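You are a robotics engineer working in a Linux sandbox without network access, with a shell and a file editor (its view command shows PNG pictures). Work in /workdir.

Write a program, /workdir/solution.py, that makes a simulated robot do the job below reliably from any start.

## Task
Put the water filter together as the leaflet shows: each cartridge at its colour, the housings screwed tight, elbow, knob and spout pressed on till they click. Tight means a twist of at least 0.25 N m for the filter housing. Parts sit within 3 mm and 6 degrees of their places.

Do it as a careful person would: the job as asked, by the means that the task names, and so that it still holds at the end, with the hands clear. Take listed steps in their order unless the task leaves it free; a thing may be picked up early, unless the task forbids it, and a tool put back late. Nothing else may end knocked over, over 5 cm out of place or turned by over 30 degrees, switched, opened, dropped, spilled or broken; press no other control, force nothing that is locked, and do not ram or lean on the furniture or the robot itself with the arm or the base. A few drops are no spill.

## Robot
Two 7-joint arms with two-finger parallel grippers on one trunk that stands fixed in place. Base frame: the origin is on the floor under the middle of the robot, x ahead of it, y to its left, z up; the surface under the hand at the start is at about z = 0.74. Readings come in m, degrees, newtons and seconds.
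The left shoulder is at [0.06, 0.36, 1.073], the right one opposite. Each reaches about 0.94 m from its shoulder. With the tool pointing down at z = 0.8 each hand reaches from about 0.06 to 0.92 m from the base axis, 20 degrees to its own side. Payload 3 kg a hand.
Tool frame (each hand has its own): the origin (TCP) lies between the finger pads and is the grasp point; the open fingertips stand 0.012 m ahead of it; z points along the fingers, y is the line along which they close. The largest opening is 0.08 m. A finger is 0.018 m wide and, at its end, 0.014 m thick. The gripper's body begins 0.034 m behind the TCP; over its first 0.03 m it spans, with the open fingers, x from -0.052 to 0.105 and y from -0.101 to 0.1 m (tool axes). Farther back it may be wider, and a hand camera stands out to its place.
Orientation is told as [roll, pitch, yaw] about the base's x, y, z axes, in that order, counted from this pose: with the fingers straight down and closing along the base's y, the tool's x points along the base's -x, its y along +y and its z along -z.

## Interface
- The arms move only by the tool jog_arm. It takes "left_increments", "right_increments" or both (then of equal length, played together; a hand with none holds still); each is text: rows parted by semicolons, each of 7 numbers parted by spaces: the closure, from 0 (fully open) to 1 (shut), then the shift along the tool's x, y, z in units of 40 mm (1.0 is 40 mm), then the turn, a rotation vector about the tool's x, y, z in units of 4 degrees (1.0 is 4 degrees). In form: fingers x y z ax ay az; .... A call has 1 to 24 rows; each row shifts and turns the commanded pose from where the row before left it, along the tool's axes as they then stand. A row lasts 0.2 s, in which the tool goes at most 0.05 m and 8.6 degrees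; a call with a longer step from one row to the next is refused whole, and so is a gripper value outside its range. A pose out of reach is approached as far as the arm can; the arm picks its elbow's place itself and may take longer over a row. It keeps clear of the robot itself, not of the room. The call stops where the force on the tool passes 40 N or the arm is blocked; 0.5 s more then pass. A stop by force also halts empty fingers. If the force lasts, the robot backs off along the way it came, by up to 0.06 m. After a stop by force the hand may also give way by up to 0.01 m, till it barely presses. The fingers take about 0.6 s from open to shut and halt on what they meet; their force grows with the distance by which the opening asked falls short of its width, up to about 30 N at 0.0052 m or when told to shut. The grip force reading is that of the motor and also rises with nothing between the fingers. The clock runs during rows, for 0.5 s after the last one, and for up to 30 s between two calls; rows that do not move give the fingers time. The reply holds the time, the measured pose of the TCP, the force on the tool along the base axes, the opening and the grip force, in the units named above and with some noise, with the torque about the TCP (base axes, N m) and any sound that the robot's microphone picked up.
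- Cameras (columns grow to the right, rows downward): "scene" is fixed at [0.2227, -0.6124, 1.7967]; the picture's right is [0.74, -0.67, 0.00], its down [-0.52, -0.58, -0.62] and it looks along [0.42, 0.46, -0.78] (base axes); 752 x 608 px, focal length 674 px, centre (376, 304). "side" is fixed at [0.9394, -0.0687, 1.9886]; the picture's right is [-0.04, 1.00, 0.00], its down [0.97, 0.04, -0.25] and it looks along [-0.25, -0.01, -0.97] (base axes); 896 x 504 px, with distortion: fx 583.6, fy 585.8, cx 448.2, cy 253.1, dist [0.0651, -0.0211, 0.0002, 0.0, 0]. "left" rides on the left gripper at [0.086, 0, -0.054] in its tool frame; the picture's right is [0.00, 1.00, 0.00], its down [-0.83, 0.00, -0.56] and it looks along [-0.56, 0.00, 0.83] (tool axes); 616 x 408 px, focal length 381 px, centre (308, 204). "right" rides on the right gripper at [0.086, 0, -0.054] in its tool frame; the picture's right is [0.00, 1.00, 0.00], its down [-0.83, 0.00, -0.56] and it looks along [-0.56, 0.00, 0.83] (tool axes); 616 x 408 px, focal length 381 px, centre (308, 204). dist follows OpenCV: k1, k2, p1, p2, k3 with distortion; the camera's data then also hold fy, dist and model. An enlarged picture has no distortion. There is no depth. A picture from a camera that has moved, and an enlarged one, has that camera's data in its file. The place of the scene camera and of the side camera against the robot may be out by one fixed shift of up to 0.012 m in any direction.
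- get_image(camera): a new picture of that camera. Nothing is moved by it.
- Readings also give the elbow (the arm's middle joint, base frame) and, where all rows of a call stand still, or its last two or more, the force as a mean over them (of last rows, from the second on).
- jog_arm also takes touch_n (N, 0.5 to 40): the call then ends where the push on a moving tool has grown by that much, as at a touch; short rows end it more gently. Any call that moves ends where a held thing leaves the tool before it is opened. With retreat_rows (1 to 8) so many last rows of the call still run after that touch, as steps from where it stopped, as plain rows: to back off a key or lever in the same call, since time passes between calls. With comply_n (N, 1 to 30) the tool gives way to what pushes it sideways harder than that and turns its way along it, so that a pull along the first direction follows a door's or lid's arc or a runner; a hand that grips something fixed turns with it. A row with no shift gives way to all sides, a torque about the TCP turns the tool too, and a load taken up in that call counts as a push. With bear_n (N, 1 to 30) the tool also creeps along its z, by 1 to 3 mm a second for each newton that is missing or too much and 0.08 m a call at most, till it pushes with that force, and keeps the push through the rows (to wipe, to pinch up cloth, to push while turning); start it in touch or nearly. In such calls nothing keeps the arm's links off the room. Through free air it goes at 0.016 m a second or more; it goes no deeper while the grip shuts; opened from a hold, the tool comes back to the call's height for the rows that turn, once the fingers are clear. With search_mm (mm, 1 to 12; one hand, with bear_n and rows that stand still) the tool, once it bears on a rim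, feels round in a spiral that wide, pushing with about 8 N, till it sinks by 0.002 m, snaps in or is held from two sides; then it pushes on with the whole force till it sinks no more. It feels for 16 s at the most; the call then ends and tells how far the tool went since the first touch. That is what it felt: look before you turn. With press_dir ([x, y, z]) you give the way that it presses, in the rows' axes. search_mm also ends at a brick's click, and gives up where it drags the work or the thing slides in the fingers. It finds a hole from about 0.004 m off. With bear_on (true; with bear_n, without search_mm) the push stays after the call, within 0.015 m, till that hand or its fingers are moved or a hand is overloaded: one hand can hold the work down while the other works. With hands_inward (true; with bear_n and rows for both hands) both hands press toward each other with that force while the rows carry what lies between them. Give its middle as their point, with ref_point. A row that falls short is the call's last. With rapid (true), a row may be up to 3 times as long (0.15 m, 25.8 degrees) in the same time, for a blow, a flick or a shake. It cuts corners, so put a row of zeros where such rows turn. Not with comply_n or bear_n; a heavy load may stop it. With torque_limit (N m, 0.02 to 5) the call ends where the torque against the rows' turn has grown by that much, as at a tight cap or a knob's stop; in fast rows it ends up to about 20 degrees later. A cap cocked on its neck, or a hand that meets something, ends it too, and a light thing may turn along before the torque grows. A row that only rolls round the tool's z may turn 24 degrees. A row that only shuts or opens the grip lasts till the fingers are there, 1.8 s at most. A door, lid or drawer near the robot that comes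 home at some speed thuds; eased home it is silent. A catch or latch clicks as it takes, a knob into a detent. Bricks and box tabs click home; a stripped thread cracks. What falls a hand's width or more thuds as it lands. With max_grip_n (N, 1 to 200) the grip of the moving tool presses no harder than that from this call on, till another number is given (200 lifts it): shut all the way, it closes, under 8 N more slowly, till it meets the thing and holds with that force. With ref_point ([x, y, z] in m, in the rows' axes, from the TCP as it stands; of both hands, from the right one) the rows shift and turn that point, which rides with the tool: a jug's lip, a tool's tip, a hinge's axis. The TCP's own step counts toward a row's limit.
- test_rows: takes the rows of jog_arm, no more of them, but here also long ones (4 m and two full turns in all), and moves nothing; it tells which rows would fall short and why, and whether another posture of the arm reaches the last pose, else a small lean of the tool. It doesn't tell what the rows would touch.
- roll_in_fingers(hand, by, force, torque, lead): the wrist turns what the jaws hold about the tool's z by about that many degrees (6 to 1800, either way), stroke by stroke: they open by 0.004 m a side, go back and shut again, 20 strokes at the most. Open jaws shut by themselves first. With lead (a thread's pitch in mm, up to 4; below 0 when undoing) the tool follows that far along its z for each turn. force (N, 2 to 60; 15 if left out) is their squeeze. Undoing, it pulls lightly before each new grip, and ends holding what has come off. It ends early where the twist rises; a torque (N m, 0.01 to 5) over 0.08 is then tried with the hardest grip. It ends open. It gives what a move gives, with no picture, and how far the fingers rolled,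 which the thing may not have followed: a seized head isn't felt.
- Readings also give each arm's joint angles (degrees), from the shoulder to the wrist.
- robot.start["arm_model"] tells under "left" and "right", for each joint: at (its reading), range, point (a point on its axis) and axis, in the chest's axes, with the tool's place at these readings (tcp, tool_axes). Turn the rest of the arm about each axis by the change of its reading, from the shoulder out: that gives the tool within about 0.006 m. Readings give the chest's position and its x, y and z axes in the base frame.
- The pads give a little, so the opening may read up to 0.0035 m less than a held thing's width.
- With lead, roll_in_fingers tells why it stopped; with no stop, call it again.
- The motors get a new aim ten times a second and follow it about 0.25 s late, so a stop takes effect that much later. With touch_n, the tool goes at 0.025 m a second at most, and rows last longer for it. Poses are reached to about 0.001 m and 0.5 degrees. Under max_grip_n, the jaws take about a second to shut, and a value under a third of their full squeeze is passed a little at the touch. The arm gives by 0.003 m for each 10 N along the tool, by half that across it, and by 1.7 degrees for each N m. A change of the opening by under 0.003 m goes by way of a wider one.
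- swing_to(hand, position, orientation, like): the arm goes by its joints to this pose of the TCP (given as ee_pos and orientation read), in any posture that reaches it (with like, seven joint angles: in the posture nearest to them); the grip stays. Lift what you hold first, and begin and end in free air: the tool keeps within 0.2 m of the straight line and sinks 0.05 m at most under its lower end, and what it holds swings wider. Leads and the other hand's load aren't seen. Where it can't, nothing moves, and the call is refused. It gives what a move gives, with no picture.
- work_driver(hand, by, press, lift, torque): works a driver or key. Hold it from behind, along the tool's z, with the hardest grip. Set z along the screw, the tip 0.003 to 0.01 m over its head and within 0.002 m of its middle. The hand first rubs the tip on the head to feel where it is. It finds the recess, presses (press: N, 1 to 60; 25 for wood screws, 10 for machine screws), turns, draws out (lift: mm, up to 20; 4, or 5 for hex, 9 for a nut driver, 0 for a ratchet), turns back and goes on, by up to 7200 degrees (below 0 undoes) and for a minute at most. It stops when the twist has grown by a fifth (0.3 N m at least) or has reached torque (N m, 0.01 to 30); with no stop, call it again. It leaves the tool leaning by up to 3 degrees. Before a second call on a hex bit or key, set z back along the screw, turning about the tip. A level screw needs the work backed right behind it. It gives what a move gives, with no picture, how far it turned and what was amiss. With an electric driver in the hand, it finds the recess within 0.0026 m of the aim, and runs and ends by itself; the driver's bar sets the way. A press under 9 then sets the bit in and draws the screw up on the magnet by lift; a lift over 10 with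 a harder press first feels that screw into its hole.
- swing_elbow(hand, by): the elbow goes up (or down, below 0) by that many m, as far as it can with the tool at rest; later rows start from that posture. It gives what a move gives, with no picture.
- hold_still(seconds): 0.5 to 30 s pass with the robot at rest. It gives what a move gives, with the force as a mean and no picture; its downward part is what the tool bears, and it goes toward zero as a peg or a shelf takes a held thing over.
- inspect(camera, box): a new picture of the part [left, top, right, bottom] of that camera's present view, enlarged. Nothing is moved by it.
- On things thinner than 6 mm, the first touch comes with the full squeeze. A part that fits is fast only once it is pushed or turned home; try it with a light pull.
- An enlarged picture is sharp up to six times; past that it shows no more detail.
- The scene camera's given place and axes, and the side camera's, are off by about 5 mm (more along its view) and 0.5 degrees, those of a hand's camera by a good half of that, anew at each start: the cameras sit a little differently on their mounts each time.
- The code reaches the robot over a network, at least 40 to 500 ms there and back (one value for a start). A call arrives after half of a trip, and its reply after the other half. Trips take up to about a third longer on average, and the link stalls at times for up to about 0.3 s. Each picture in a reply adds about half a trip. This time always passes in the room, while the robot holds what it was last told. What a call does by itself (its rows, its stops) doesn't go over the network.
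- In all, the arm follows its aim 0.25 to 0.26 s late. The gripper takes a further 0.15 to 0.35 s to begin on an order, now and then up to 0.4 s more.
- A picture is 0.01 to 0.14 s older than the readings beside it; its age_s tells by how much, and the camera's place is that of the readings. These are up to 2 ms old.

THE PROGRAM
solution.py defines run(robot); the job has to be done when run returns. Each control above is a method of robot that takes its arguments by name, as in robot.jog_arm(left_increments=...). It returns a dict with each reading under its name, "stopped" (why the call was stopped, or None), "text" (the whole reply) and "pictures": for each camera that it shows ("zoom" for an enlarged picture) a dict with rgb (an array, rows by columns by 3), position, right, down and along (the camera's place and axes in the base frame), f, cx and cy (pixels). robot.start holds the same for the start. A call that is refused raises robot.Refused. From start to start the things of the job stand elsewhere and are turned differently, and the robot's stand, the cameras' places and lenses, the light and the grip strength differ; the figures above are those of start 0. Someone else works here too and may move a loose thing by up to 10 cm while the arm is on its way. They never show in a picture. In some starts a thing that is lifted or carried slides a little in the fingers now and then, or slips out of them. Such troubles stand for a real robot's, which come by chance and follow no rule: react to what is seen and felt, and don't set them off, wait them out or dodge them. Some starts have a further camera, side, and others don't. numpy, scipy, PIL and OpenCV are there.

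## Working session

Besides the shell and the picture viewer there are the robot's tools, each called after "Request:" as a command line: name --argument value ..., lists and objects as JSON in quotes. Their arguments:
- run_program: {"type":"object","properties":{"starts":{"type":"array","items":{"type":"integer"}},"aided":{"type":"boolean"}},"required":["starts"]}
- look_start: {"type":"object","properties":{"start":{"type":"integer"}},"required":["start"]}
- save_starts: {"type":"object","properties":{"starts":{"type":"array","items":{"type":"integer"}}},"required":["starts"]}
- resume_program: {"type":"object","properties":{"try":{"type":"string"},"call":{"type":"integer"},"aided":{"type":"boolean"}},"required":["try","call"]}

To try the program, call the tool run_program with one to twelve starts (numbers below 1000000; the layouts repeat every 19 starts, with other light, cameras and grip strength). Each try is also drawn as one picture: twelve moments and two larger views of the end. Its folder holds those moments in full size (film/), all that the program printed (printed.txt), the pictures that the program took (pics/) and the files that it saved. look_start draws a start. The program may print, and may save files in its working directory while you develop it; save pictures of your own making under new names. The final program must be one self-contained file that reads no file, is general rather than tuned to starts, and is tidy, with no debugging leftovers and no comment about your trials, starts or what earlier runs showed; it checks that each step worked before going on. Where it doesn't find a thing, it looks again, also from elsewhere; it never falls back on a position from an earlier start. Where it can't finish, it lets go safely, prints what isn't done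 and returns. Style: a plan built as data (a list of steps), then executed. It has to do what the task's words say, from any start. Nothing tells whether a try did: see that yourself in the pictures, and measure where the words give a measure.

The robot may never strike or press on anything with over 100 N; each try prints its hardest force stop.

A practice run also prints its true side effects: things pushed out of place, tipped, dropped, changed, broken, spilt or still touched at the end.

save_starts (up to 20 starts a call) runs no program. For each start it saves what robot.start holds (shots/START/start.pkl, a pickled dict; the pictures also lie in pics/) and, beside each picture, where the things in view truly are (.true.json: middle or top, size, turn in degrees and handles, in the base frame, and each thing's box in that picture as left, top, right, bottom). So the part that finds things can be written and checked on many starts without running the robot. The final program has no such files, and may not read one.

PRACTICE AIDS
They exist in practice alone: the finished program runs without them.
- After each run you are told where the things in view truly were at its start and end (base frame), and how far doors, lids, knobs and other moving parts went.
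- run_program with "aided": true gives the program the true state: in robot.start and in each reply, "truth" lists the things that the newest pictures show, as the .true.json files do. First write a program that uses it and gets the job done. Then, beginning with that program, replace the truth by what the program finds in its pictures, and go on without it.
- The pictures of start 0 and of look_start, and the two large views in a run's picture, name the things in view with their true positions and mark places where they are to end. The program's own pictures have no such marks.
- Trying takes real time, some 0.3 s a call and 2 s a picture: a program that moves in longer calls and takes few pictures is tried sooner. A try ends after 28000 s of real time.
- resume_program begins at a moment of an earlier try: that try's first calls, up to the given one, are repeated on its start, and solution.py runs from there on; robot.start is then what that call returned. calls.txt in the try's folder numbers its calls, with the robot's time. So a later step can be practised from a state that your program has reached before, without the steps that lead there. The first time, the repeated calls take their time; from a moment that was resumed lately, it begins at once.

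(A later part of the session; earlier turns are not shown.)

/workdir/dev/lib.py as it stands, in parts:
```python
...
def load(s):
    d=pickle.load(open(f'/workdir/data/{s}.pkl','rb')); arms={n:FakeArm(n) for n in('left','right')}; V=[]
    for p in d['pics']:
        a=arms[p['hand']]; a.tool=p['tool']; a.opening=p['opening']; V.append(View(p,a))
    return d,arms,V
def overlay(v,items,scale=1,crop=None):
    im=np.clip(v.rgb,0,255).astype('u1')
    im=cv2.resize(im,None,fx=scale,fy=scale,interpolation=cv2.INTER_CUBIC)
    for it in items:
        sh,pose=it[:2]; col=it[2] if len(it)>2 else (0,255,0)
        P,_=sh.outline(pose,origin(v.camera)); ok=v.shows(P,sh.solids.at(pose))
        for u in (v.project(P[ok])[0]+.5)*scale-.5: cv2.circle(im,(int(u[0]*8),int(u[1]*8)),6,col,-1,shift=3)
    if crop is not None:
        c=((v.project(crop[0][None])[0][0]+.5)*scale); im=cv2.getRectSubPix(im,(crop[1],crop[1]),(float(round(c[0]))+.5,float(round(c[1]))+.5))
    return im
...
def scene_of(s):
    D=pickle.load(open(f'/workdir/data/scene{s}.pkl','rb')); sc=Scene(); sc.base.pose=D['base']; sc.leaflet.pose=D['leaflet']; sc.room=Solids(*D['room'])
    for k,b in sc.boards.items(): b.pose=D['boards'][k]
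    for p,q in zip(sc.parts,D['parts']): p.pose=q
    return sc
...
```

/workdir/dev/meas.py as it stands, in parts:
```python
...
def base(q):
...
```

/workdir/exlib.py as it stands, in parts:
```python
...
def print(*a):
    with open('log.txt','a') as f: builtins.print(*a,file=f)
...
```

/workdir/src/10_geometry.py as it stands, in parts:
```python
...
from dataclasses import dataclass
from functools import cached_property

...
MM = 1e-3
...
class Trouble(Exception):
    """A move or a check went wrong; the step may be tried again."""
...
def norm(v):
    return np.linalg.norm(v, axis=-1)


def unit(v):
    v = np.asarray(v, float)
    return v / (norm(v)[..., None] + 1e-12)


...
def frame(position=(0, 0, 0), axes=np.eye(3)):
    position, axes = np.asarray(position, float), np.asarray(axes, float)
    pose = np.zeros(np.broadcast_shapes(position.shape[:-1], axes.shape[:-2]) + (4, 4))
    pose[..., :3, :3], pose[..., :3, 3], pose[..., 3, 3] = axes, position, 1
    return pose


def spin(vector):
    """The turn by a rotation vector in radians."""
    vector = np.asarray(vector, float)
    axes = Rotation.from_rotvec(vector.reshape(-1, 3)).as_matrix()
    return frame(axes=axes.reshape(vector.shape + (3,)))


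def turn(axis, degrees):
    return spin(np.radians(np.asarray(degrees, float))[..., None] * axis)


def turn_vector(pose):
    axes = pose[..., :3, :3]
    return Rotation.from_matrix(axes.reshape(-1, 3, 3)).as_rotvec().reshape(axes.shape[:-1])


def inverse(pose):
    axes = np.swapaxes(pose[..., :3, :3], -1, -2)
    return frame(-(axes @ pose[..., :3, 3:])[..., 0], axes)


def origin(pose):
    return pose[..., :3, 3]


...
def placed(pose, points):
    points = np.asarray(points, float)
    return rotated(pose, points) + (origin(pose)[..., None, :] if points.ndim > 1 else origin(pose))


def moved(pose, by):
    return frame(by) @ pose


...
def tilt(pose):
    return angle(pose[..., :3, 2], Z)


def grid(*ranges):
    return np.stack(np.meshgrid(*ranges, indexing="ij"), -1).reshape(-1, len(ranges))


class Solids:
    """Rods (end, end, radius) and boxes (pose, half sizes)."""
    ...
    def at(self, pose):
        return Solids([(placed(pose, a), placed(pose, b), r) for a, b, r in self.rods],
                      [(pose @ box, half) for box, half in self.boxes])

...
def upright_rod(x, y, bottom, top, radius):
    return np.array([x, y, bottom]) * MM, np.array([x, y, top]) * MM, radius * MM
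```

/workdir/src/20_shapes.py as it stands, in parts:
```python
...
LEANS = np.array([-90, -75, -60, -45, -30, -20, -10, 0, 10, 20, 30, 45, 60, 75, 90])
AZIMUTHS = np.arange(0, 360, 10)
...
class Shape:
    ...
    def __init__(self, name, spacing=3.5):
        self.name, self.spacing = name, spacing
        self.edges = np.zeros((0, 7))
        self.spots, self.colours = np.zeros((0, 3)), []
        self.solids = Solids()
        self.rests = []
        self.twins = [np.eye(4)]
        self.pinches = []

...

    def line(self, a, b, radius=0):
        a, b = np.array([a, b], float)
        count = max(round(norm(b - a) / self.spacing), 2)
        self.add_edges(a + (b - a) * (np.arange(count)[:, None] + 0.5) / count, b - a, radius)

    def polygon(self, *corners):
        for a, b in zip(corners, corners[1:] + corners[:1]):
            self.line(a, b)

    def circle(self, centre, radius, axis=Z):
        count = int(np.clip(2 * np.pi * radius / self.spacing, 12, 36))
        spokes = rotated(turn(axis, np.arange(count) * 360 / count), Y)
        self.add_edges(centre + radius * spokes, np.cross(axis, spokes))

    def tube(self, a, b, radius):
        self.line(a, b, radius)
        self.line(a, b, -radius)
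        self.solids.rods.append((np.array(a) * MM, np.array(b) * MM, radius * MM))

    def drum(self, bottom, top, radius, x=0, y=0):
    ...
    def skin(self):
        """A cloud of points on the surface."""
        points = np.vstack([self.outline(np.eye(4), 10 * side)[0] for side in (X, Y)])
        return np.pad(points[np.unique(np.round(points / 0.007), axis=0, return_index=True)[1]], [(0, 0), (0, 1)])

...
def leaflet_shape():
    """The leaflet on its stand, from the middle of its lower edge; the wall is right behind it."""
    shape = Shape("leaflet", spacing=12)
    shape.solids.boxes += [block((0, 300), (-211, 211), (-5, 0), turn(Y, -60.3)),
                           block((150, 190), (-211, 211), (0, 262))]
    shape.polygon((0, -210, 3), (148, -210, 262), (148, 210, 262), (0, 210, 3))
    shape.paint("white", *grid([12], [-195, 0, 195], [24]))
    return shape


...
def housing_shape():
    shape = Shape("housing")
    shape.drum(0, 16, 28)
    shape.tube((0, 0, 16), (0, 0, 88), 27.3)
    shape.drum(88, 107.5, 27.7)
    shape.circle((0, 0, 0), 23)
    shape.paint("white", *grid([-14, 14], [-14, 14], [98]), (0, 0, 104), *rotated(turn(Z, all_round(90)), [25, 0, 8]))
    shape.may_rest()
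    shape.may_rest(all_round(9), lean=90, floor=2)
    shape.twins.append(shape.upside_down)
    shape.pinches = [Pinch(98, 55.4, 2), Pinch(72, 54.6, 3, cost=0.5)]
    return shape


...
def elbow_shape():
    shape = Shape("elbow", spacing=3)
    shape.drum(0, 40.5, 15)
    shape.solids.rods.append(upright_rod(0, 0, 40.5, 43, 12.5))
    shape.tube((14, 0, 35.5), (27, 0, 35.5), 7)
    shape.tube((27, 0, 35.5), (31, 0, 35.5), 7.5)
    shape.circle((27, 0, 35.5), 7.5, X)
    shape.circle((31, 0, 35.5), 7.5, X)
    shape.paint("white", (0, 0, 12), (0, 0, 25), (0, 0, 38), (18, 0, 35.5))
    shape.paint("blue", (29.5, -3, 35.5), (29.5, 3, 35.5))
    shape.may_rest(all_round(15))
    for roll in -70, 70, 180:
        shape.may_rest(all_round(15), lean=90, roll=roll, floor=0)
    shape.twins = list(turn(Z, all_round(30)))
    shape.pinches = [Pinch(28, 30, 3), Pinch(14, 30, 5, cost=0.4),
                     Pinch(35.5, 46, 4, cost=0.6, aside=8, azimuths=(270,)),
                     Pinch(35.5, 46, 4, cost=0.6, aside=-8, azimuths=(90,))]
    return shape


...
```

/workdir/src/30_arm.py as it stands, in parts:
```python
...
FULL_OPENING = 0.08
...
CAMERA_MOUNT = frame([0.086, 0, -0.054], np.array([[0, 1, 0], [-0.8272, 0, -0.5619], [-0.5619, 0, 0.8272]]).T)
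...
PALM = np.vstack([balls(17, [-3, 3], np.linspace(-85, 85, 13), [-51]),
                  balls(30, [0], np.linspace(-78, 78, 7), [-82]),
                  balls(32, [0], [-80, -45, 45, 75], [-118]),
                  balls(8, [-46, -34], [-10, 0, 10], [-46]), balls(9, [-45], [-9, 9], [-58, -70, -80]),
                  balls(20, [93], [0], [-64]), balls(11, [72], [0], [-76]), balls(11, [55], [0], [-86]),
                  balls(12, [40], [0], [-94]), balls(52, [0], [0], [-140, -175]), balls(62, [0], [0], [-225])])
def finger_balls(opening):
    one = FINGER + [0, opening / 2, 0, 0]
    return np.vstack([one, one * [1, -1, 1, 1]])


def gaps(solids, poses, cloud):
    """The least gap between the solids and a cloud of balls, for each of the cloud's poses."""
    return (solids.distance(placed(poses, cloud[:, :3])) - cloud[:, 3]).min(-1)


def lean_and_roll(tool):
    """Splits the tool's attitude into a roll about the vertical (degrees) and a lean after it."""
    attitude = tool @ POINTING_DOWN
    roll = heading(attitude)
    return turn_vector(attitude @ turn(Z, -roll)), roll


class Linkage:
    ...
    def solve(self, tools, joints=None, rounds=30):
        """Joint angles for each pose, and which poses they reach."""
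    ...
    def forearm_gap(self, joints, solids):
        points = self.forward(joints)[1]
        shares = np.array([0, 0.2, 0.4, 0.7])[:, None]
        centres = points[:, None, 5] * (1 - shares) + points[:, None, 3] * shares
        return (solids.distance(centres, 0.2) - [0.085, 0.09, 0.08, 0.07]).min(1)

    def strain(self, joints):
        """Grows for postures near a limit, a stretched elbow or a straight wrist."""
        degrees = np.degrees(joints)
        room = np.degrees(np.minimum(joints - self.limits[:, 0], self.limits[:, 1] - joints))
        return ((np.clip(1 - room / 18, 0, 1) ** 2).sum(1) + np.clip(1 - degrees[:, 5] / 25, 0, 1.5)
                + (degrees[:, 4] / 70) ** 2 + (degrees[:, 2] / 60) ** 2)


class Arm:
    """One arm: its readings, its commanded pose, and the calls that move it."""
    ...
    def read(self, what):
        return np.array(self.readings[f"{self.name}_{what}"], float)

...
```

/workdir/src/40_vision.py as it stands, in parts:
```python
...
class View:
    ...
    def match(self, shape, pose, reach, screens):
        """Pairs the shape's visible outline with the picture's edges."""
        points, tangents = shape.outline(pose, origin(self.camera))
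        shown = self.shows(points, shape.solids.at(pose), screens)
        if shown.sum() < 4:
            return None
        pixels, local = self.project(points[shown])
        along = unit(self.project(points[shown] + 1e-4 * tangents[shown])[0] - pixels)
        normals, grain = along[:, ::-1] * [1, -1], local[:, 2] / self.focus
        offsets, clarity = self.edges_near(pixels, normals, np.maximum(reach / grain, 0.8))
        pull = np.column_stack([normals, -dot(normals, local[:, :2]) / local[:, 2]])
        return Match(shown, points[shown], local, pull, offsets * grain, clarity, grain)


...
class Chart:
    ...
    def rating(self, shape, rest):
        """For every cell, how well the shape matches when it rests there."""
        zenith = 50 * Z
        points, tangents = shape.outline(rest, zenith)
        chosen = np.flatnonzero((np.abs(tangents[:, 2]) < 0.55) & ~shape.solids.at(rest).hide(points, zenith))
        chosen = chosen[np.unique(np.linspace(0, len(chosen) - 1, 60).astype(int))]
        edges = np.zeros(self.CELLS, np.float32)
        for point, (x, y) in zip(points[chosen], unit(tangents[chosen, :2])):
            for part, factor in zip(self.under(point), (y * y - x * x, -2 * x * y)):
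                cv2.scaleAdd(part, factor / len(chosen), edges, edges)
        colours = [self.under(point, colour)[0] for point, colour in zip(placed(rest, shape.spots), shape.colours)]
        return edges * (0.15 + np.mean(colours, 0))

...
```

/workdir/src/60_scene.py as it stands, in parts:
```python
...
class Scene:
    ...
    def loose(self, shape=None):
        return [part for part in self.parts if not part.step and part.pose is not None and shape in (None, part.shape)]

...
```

View /workdir/view/m.png

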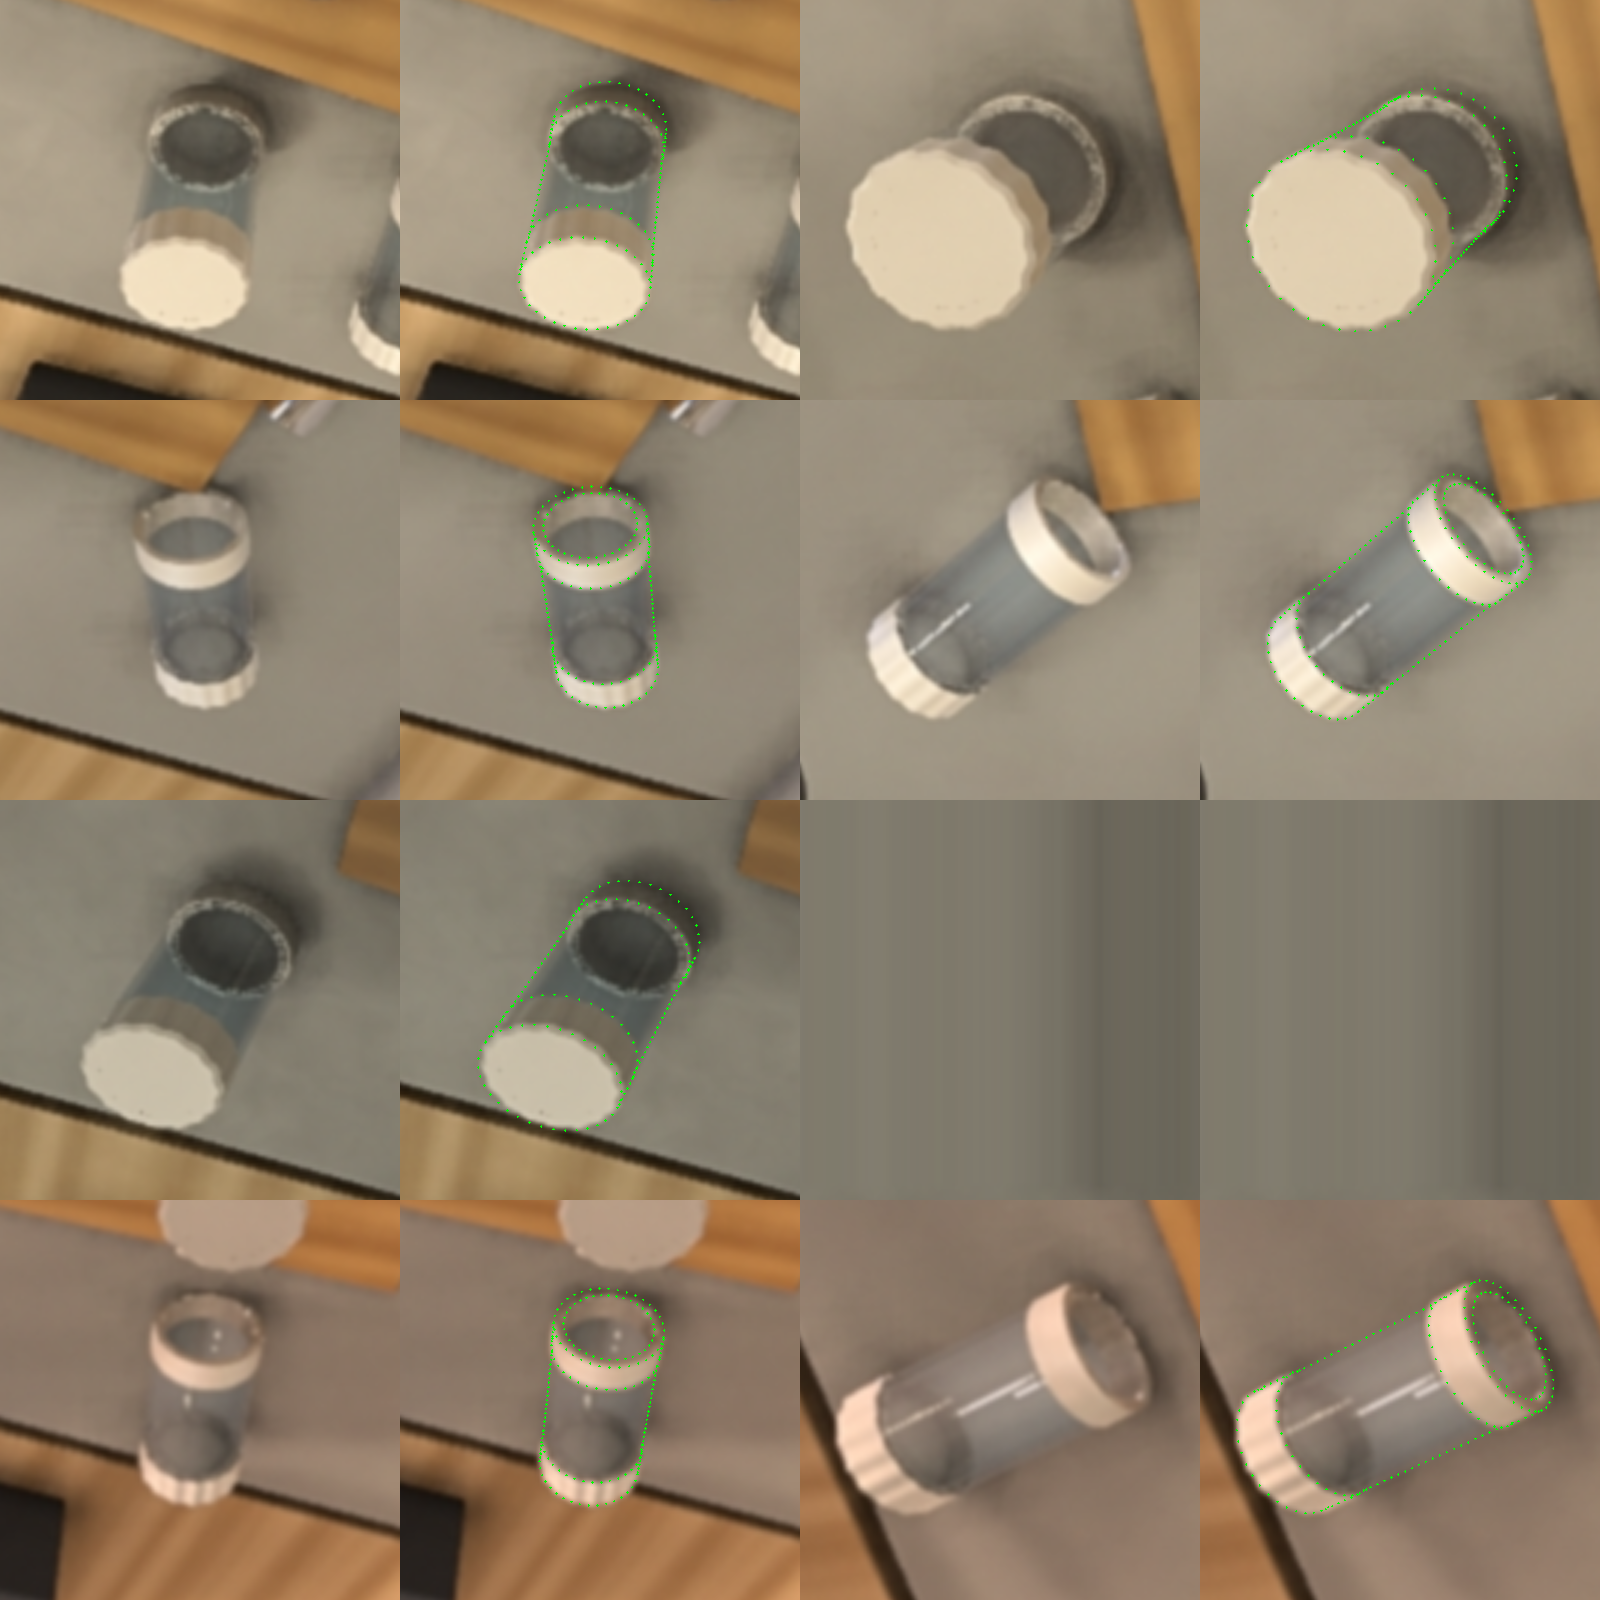

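```bash
cd /workdir; python - <<'E'
p='src/20_shapes.py'; s=open(p).read()
s=s.replace("        self.solids = Solids()\n        self.rests","        self.solids, self.opaque = Solids(), Solids()\n        self.rests")
s=s.replace('''    def line(self, a, b, radius=0):
        a, b = np.array([a, b], float)
        count = max(round(norm(b - a) / self.spacing), 2)
''','''    def line(self, a, b, radius=0, density=1):
        a, b = np.array([a, b], float)
        count = max(round(density * norm(b - a) / self.spacing), 2)
''')
s=s.replace('''    def tube(self, a, b, radius):
        self.line(a, b, radius)
        self.line(a, b, -radius)
        self.solids.rods.append((np.array(a) * MM, np.array(b) * MM, radius * MM))
''','''    def tube(self, a, b, radius, clear=False):
        for side in radius, -radius:
            self.line(a, b, side, density=0.4 if clear else 1)
        for solids in [self.solids] + [self.opaque] * (not clear):
            solids.rods.append((np.array(a) * MM, np.array(b) * MM, radius * MM))
''')
s=s.replace("(0, 0, 88), 27.3)","(0, 0, 88), 27.3, clear=True)").replace("    shape.circle((0, 0, 0), 23)\n","    shape.circle((0, 0, 0), 23)\n    shape.circle((0, 0, 16), 23)\n")
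s=s.replace("    shape.solids.rods.append(upright_rod(0, 0, 40.5, 43, 12.5))\n","    for solids in shape.solids, shape.opaque:\n        solids.rods.append(upright_rod(0, 0, 40.5, 43, 12.5))\n")
s=s.replace("    shape.polygon((0, -210, 3)","    shape.solids.rods.append((np.array([3, -208, 4]) * MM, np.array([3, 208, 4]) * MM, 8 * MM))\n    shape.polygon((0, -210, 3)")
open(p,'w').write(s)
p='src/40_vision.py'; s=open(p).read()
s=s.replace("shape.solids.at(pose)","shape.opaque.at(pose)").replace("shape.solids.at(rest)","shape.opaque.at(rest)")
open(p,'w').write(s)
p='dev/lib.py'; s=open(p).read(); s=s.replace("sh.solids.at(pose)","sh.opaque.at(pose)"); open(p,'w').write(s)
E
cat > src/70_planner.py <<'E'


# ---------------------------------------------------------------------------------------- planning

SPARE_OPENING = 0.012
STAND_OFF = 0.045
REGRASP_COST = 3.5
SEAT_LOOK = 0.024


def backed(tool, distance):
    return tool @ frame([0, 0, -distance])


def crowding(gap, least, ample):
    """A cost that starts where a gap is less than ample and is infinite where it is less than least."""
    return np.where(gap < least, np.inf, np.clip((ample - gap) / (ample - least), 0, 1) ** 2)


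@cache
def grasp_table(shape):
    """All grasps of a shape by pinch and lean (rows) and azimuth (columns), their widths and own costs."""
    grasps, costs = [], []
    for pinch in shape.pinches:
        tools = pinch.grasps()
        fingers, spread = finger_balls(pinch.width * MM), finger_balls(pinch.width * MM + SPARE_OPENING)
        cost = pinch.cost + 0.6 * (LEANS[:, None] / 60) ** 2 + np.where(np.isin(AZIMUTHS, pinch.azimuths), 0, np.inf)
        cost = cost + np.where(gaps(shape.solids, tools, fingers) < -1.5 * MM, np.inf, 0)
        for distance in 0, 0.015, 0.03, STAND_OFF:
            cost += 0.25 * crowding(gaps(shape.solids, backed(tools, distance), spread), 2 * MM, 5 * MM)
            cost += 0.25 * crowding(gaps(shape.solids, backed(tools, distance), PALM), 3 * MM, 8 * MM)
        foot = origin(inverse(tools @ CAMERA_MOUNT))
        cost += 0.8 * (np.abs(foot[..., 1]) > 0.5 * foot[..., 2])
        grasps.append(tools)
        costs.append(cost)
    widths = np.repeat([pinch.width * MM for pinch in shape.pinches], len(LEANS))
    return np.concatenate(grasps), widths, np.concatenate(costs)


@dataclass(eq=False)
class Site:
    """A place where a part may be put: what it costs to reach it there, and from there on, for each turn of it."""
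    pose: np.ndarray
    onward: np.ndarray
    step: Step = None
    final: bool = False
    access: np.ndarray = None

    def options(self):
        return np.array([np.roll(self.access, -index, -1) for index in range(len(AZIMUTHS))])


@dataclass
class Leg:
    """One pick and place."""
    cost: float
    arm: Arm
    start: np.ndarray
    grasp: np.ndarray
    width: float
    site: Site
    facing: float


class Planner:
    """Chooses hands, grasps and stopping places, so that hand and forearm keep clear of the scene."""

    def __init__(self, scene, arms):
        self.scene, self.arms = scene, arms
        self.failed = []

    def room_cost(self, tools, widths, obstacles):
        """How cramped the hand is at the poses, on its way in and on its way up."""
        costs = np.zeros(len(tools))
        for way, opened in ((np.eye(4), False), (frame([0, 0, -0.02]), False), (frame([0, 0, -STAND_OFF]), True)):
            for rise in (0, 0.03, 0.07) if way[2, 3] != -0.02 else (0,):
                for width in np.unique(widths):
                    left = np.flatnonzero(np.isfinite(costs) & (widths == width))
                    poses = moved(tools[left] @ way, rise * Z)
                    fingers = finger_balls(FULL_OPENING if opened else width + SPARE_OPENING)
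                    costs[left] = np.maximum(costs[left], crowding(gaps(obstacles, poses, fingers), 0.5 * MM, 7 * MM)
                                             + 2 * crowding(gaps(obstacles, poses, PALM), 4 * MM, 20 * MM))
        return costs

    def arm_cost(self, arm, tools, obstacles):
        joints, reached = arm.linkage.solve(tools)
        cost = 0.5 * arm.linkage.strain(joints) + crowding(arm.linkage.forearm_gap(joints, obstacles), 0, 0.04)
        cost += 1.5 * np.clip(-arm.side * tools[:, 1, 3] - 0.05, 0, None)
        for other, tool in self.failed:
            if other is arm:
                alike = (np.degrees(norm(turn_vector(tools @ inverse(tool)))) < 18) & (norm(origin(tools - tool)) < 0.02)
                cost += 1.5 * alike
        return np.where(reached, cost, np.inf), joints

    def access(self, shape, pose, obstacles, wanted=True):
        """For each arm and grasp, the cost of having the hand on a part at the pose."""
        grasps, widths, own = grasp_table(shape)
        costs = np.full((len(self.arms),) + own.shape, np.inf)
        rows, columns = np.nonzero(np.isfinite(own).any(1, keepdims=True) & np.ones(own.shape, bool) & wanted)
        tools = pose @ grasps[rows, columns]
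        room = np.where(tools[:, 2, 2] < 0.1, 0, np.inf)
        room[room == 0] = self.room_cost(tools[room == 0], widths[rows][room == 0], obstacles)
        for cost, arm in zip(costs, self.arms):
            fits = np.isfinite(room) & (norm(placed(tools, [0, 0, -0.3]) - arm.linkage.shoulder) < 0.9)
            if fits.any():
                cost[rows[fits], columns[fits]] = room[fits] + self.arm_cost(arm, tools[fits], obstacles)[0]
        return costs

    def turns_that_fit(self, part, pose):
        """Zero for the turns in which the part at the pose is clear of the other parts, else infinite."""
        others = sum((other.shape.solids.at(other.pose) for other in self.scene.parts
                      if other is not part and other.pose is not None), Solids())
        outer = part.shape.skin[norm(part.shape.skin[:, :2]) > 0.03]
        if not len(outer):
            return np.zeros(len(AZIMUTHS))
        return np.where(gaps(others, pose @ turn(Z, AZIMUTHS), outer) > 6 * MM, 0, np.inf)

    def free_spots(self, part, around):
        """Two spots on the bare table, roomy and near the given point."""
        spots = grid(np.arange(0.40, self.scene.base.pose[0, 3] - 0.11, 0.02), np.arange(-0.5, 0.51, 0.02), [0.0])
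        spots[:, 2] = self.scene.base.pose[2, 3]
        things = self.scene.solids(part)
        things = Solids(things.rods, things.boxes[1:])
        room = things.distance(spots[:, None] + np.array([0.005, 0.04, 0.09])[:, None] * Z, 0.14).min(1)
        rating = np.where(room > 0.05, room - 0.25 * norm(spots[:, :2] - around), -np.inf)
        for _ in range(2):
            if np.isfinite(rating.max()):
                best = spots[rating.argmax()]
                rating[norm(spots - best) < 0.12] = -np.inf
                yield best

    def table_sites(self, part, around):
        """Sites on free spots: upright if the part can stand, and lying as it lies but facing other ways."""
        for number, spot in enumerate(self.free_spots(part, around)):
            if part.shape is not SPOUT:
                yield Site(frame(spot), np.zeros(len(AZIMUTHS)))
            if tilt(part.pose) > 45 and number == 0:
                axis = part.pose[:3, 2]
                level = spin(np.radians(90 - tilt(part.pose)) * unit(np.cross(Z, axis))) @ frame(axes=part.pose[:3, :3])
                for bearing in 135, 180, 225:
                    pose = turn(Z, bearing - np.degrees(np.arctan2(axis[1], axis[0]))) @ level
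                    shift = spot - placed(pose, part.shape.middle)
                    shift[2] = spot[2] - placed(pose, part.shape.skin[:, :3])[:, 2].min()
                    yield Site(moved(pose, shift), np.where(AZIMUTHS == 0, 1.0, np.inf))

    def goal_site(self, step):
        facing = np.zeros(len(AZIMUTHS)) if step.facing is None else np.where(AZIMUTHS == step.facing % 360, 0, np.inf)
        return Site(self.scene.seat(step, step.let_go), facing, step, final=True)

    def first_leg(self, part, goals, stops=(), without=()):
        """The first leg of the cheapest way to bring the part to one of the goals, by way of stops if need be."""
        shape, obstacles = part.shape, self.scene.solids(part, *without)
        grasps, widths, own = grasp_table(shape)
        starts = [part.pose]
        if shape in CARTRIDGES.values() and tilt(part.pose) > 30:
            starts.append(part.pose @ shape.upside_down)
        picks = np.array([self.access(shape, start, obstacles, np.isfinite(own)) for start in starts]) + own
        if not np.isfinite(picks).any():
            return None
        sites, leg, stops = list(goals), None, iter(stops)
        for regrasps in range(4):
            for site in sites:
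                if site.access is None:
                    site.access = self.access(shape, site.pose, obstacles)
            ahead = np.array([site.options() for site in sites])
            if regrasps == 0:
                values = np.array([site.onward for site in sites])
            else:
                entry = np.array([site.onward for site in sites])
                stopping = entry + REGRASP_COST + (ahead + own + held).min((2, 3, 4))
                values = np.where(np.array([site.final for site in sites])[:, None], entry, stopping)
            totals = (ahead + values[..., None, None, None]).reshape((-1,) + ahead.shape[2:])
            held = totals.min(0)
            start, arm, row, column = np.unravel_index((picks + held).argmin(), picks.shape)
            cost = (picks + held).min()
            if np.isfinite(cost):
                site, facing = divmod(totals[:, arm, row, column].argmin(), len(AZIMUTHS))
                leg = Leg(cost, self.arms[arm], starts[start], grasps[row, column], widths[row], sites[site], AZIMUTHS[facing])
                if cost < picks.min() + (regrasps + 1) * REGRASP_COST + 1:
                    break
            sites += list(stops)
        return leg

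    def toward_seat(self, part, step, without=()):
        def stops():
            yield from self.table_sites(part, [0.52, 0])
            if step.facing is not None:
                pose = self.scene.seat(step, step.rim - 8)
                yield Site(pose, 0.5 + self.turns_that_fit(part, pose), step)

        return self.first_leg(part, [self.goal_site(step)], stops(), without)

    def out_of_the_way(self, part):
        sites = list(self.table_sites(part, [0.44, 0.6 * part.pose[1, 3]]))
        for site in sites:
            site.final, site.onward = True, site.onward * REGRASP_COST
        return self.first_leg(part, sites) if sites else None

    def next_move(self, step):
        """The part to move next for the step, and its leg: the step's own part, or one that is in the way."""
        scene = self.scene
        seat = origin(scene.seat(step, step.home))
        own_parts = sorted(scene.loose(step.shape), key=lambda part: norm(part.middle - seat))
        for part in self.must_go_first(step):
            leg = self.out_of_the_way(part)
            if leg:
                return part, leg
        legs = []
        for part in own_parts:
            legs += [(part, leg) for leg in [self.toward_seat(part, step)] if leg]
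            if legs and legs[-1][1].cost < 2:
                break
        if legs:
            return min(legs, key=lambda pair: pair[1].cost)
        for part in own_parts:
            near = [other for other in scene.loose() if other is not part and
                    min(norm(other.middle - part.middle), norm(other.middle - seat)) < 0.17]
            for other in sorted(near, key=lambda other: norm(other.middle - part.middle)):
                if self.toward_seat(part, step, without=[other]):
                    leg = self.out_of_the_way(other)
                    if leg:
                        return other, leg
        raise Trouble("no grasp reaches it")

    def must_go_first(self, step):
        """Loose parts that lie on the step's seat, or that could hardly be picked up once the step is done."""
        seated = step.shape.solids.at(self.scene.seat(step, step.home))
        column = Solids([upright_rod(*step.spot, step.home, 200, 32)]).at(self.scene.base.pose)
        for part in self.scene.loose():
            if part.shape is step.shape:
                continue
            gap = gaps(column, part.pose, part.shape.skin)
            if gap < 0.004:
                yield part
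            elif gap < 0.1 and step.shape is not RING:
                own = grasp_table(part.shape)[2]
                now, later = ((self.access(part.shape, part.pose, obstacles, np.isfinite(own)) + own).min()
                              for obstacles in (self.scene.solids(part), self.scene.solids(part) + seated))
                if later > now + 2:
                    yield part
E
sed -i 's/from functools import cached_property/from functools import cache, cached_property/' src/10_geometry.py
cat > dev/t_plan.py <<'E'
from lib import *
for s in map(int,sys.argv[1:]):
    st=pickle.load(open(f'/workdir/shots/{s}/start.pkl','rb')); rob=types.SimpleNamespace(start=st)
    arms=[Arm(rob,n,dict(st)) for n in('left','right')]
    sc=scene_of(s); pl=Planner(sc,arms); out=[]; t0=time.time()
    for step in PLAN:
        for k in range(6):
            if not sc.loose(step.shape): out.append(f'{step.shape.name}:MISSING'); break
            try: part,leg=pl.next_move(step)
            except Trouble as e: out.append(f'{step.shape.name}:FAIL'); break
            G,W,O=grasp_table(part.shape); r,c=np.argwhere(np.abs(G-leg.grasp).max((2,3))<1e-9)[0]
            pk=leg.start@leg.grasp; pt=leg.site.pose@turn(Z,leg.facing)@leg.grasp
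            fin=leg.site.final and leg.site.step is step
            out.append(f"{part.shape.name[:3]}{'' if fin else '>seat' if leg.site.step else '>stand' if tilt(leg.site.pose)<5 else '>lie'}:{leg.arm.name[0]} p{r//len(LEANS)} a{LEANS[r%len(LEANS)]} t{180-tilt(pk):.0f} r{lean_and_roll(pk)[1]:.0f}/{lean_and_roll(pt)[1]:.0f} c{leg.cost:.1f}")
            part.pose=leg.site.pose@turn(Z,leg.facing)
            if fin: part.step=step; part.pose=sc.seat(step,step.home,leg.facing); break
    print(s,f'{time.time()-t0:.0f}s',' | '.join(out),flush=True)
E
cd dev; export OMP_NUM_THREADS=1 OPENBLAS_NUM_THREADS=1; (python t_scene.py 0 1 2 3 4 5 6 7 8 9 > /tmp/a.txt 2>&1 &  python t_scene.py 10 11 12 13 14 15 16 17 18 > /tmp/b.txt 2>&1; wait); cat /tmp/a.txt /tmp/b.txt | sed 's/\[True, True\]//; s/whi.*elb/elb/'; timeout 200 python t_plan.py 0 7
```

```text
0  hou:0.57 hou:0.55 hou:0.54 elb:0.70 str:0.63 spo:0.50 lea:0.93  4s 27s
1  hou:0.42 hou:0.39 hou:0.37 elb:0.51 str:0.52 spo:0.43 lea:0.80  3s 23s
2  hou:0.54 hou:0.45 hou:0.41 elb:0.58 str:0.51 spo:0.44 lea:0.85  3s 26s
3  hou:0.52 hou:0.50 hou:0.36 elb:0.54 str:0.47 spo:0.51 lea:0.77  3s 31s
4  hou:0.42 hou:0.38 hou:0.34 elb:0.56 str:0.52 spo:0.40 lea:0.83  3s 29s
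5  hou:0.56 hou:0.49 hou:0.47 elb:0.57 str:0.56 spo:0.50 lea:0.88  3s 27s
6  hou:0.59 hou:0.46 hou:0.40 elb:0.53 str:0.62 spo:0.47 lea:0.76  3s 28s
7  hou:0.55 hou:0.53 hou:0.40 elb:0.70 str:0.59 spo:0.56 lea:0.88  3s 29s
8  hou:0.49 hou:0.45 hou:0.50 elb:0.44 str:0.52 spo:0.38 lea:0.84  3s 31s
9  hou:0.56 hou:0.50 hou:0.42 elb:0.62 str:0.61 spo:0.43 lea:0.87  3s 27s
10  hou:0.56 hou:0.42 hou:0.34 elb:0.55 str:0.40 spo:0.36 lea:0.78  3s 30s
11  hou:0.53 hou:0.54 hou:0.43 elb:0.65 str:0.53 spo:0.52 lea:0.89  3s 24s
12  hou:0.61 hou:0.46 hou:0.49 elb:0.56 str:0.49 spo:0.57 lea:0.89  3s 27s
13  hou:0.49 hou:0.43 housing:MISSING elb:0.55 str:0.45 spo:0.47 lea:0.71  3s 31s
14  hou:0.55 hou:0.57 hou:0.38 elb:0.52 str:0.60 spo:0.53 lea:0.90  3s 31s
15  hou:0.57 hou:0.53 hou:0.54 elb:0.63 str:0.50 spout:MISSING lea:0.84  3s 27s
16  hou:0.45 hou:0.42 hou:0.41 elb:0.53 str:0.42 spo:0.38 lea:0.78  3s 26s
17  hou:0.56 hou:0.55 hou:0.42 elb:0.69 str:0.52 spo:0.54 lea:0.91  3s 28s
18  hou:0.53 hou:0.55 hou:0.47 elb:0.62 str:0.53 spo:0.53 lea:0.89  4s 32s
0 5s rin:l p0 a-10 t10 r-140/160 c0.6 | rin:l p0 a-20 t20 r-70/150 c0.6 | rin:r p0 a10 t10 r40/20 c0.7 | whi:l p0 a10 t10 r-10/-20 c0.0 | bla:l p0 a20 t20 r40/-50 c0.1 | blu:l p0 a30 t30 r-110/-60 c0.6 | hou:r p0 a-20 t20 r-10/-150 c0.1 | hou:r p0 a20 t20 r0/20 c0.1 | hou:r p0 a-60 t31 r29/-80 c1.6 | str:l p0 a-30 t30 r-90/110 c0.4 | elb:r p2 a30 t30 r38/0 c1.9 | kno:r p0 a20 t20 r40/0 c1.7 | spout:FAIL
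7 8s rin:l p0 a0 t0 r-120/30 c0.2 | rin:l p0 a0 t0 r70/-30 c0.2 | rin:l p0 a0 t0 r80/150 c0.3 | whi:l p0 a0 t0 r-110/60 c0.0 | bla:l p1 a-75 t15 r-103/-140 c3.2 | blu:l p0 a0 t0 r-110/50 c0.0 | hou:r p0 a10 t10 r-180/40 c0.1 | hou:r p0 a0 t0 r100/130 c0.0 | elb>lie:r p1 a90 t3 r91/180 c6.3 | housing:FAIL | str>stand:l p0 a0 t0 r160/160 c6.3 | str:r p0 a30 t30 r-130/-10 c0.5 | elb:l p1 a-75 t15 r-0/-170 c4.5 | kno:r p0 a30 t30 r150/10 c1.3 | spo>seat:r p1 a-75 t14 r-2/-80 c7.1 | spo:r p2 a-30 t30 r-0/80 c0.5
```

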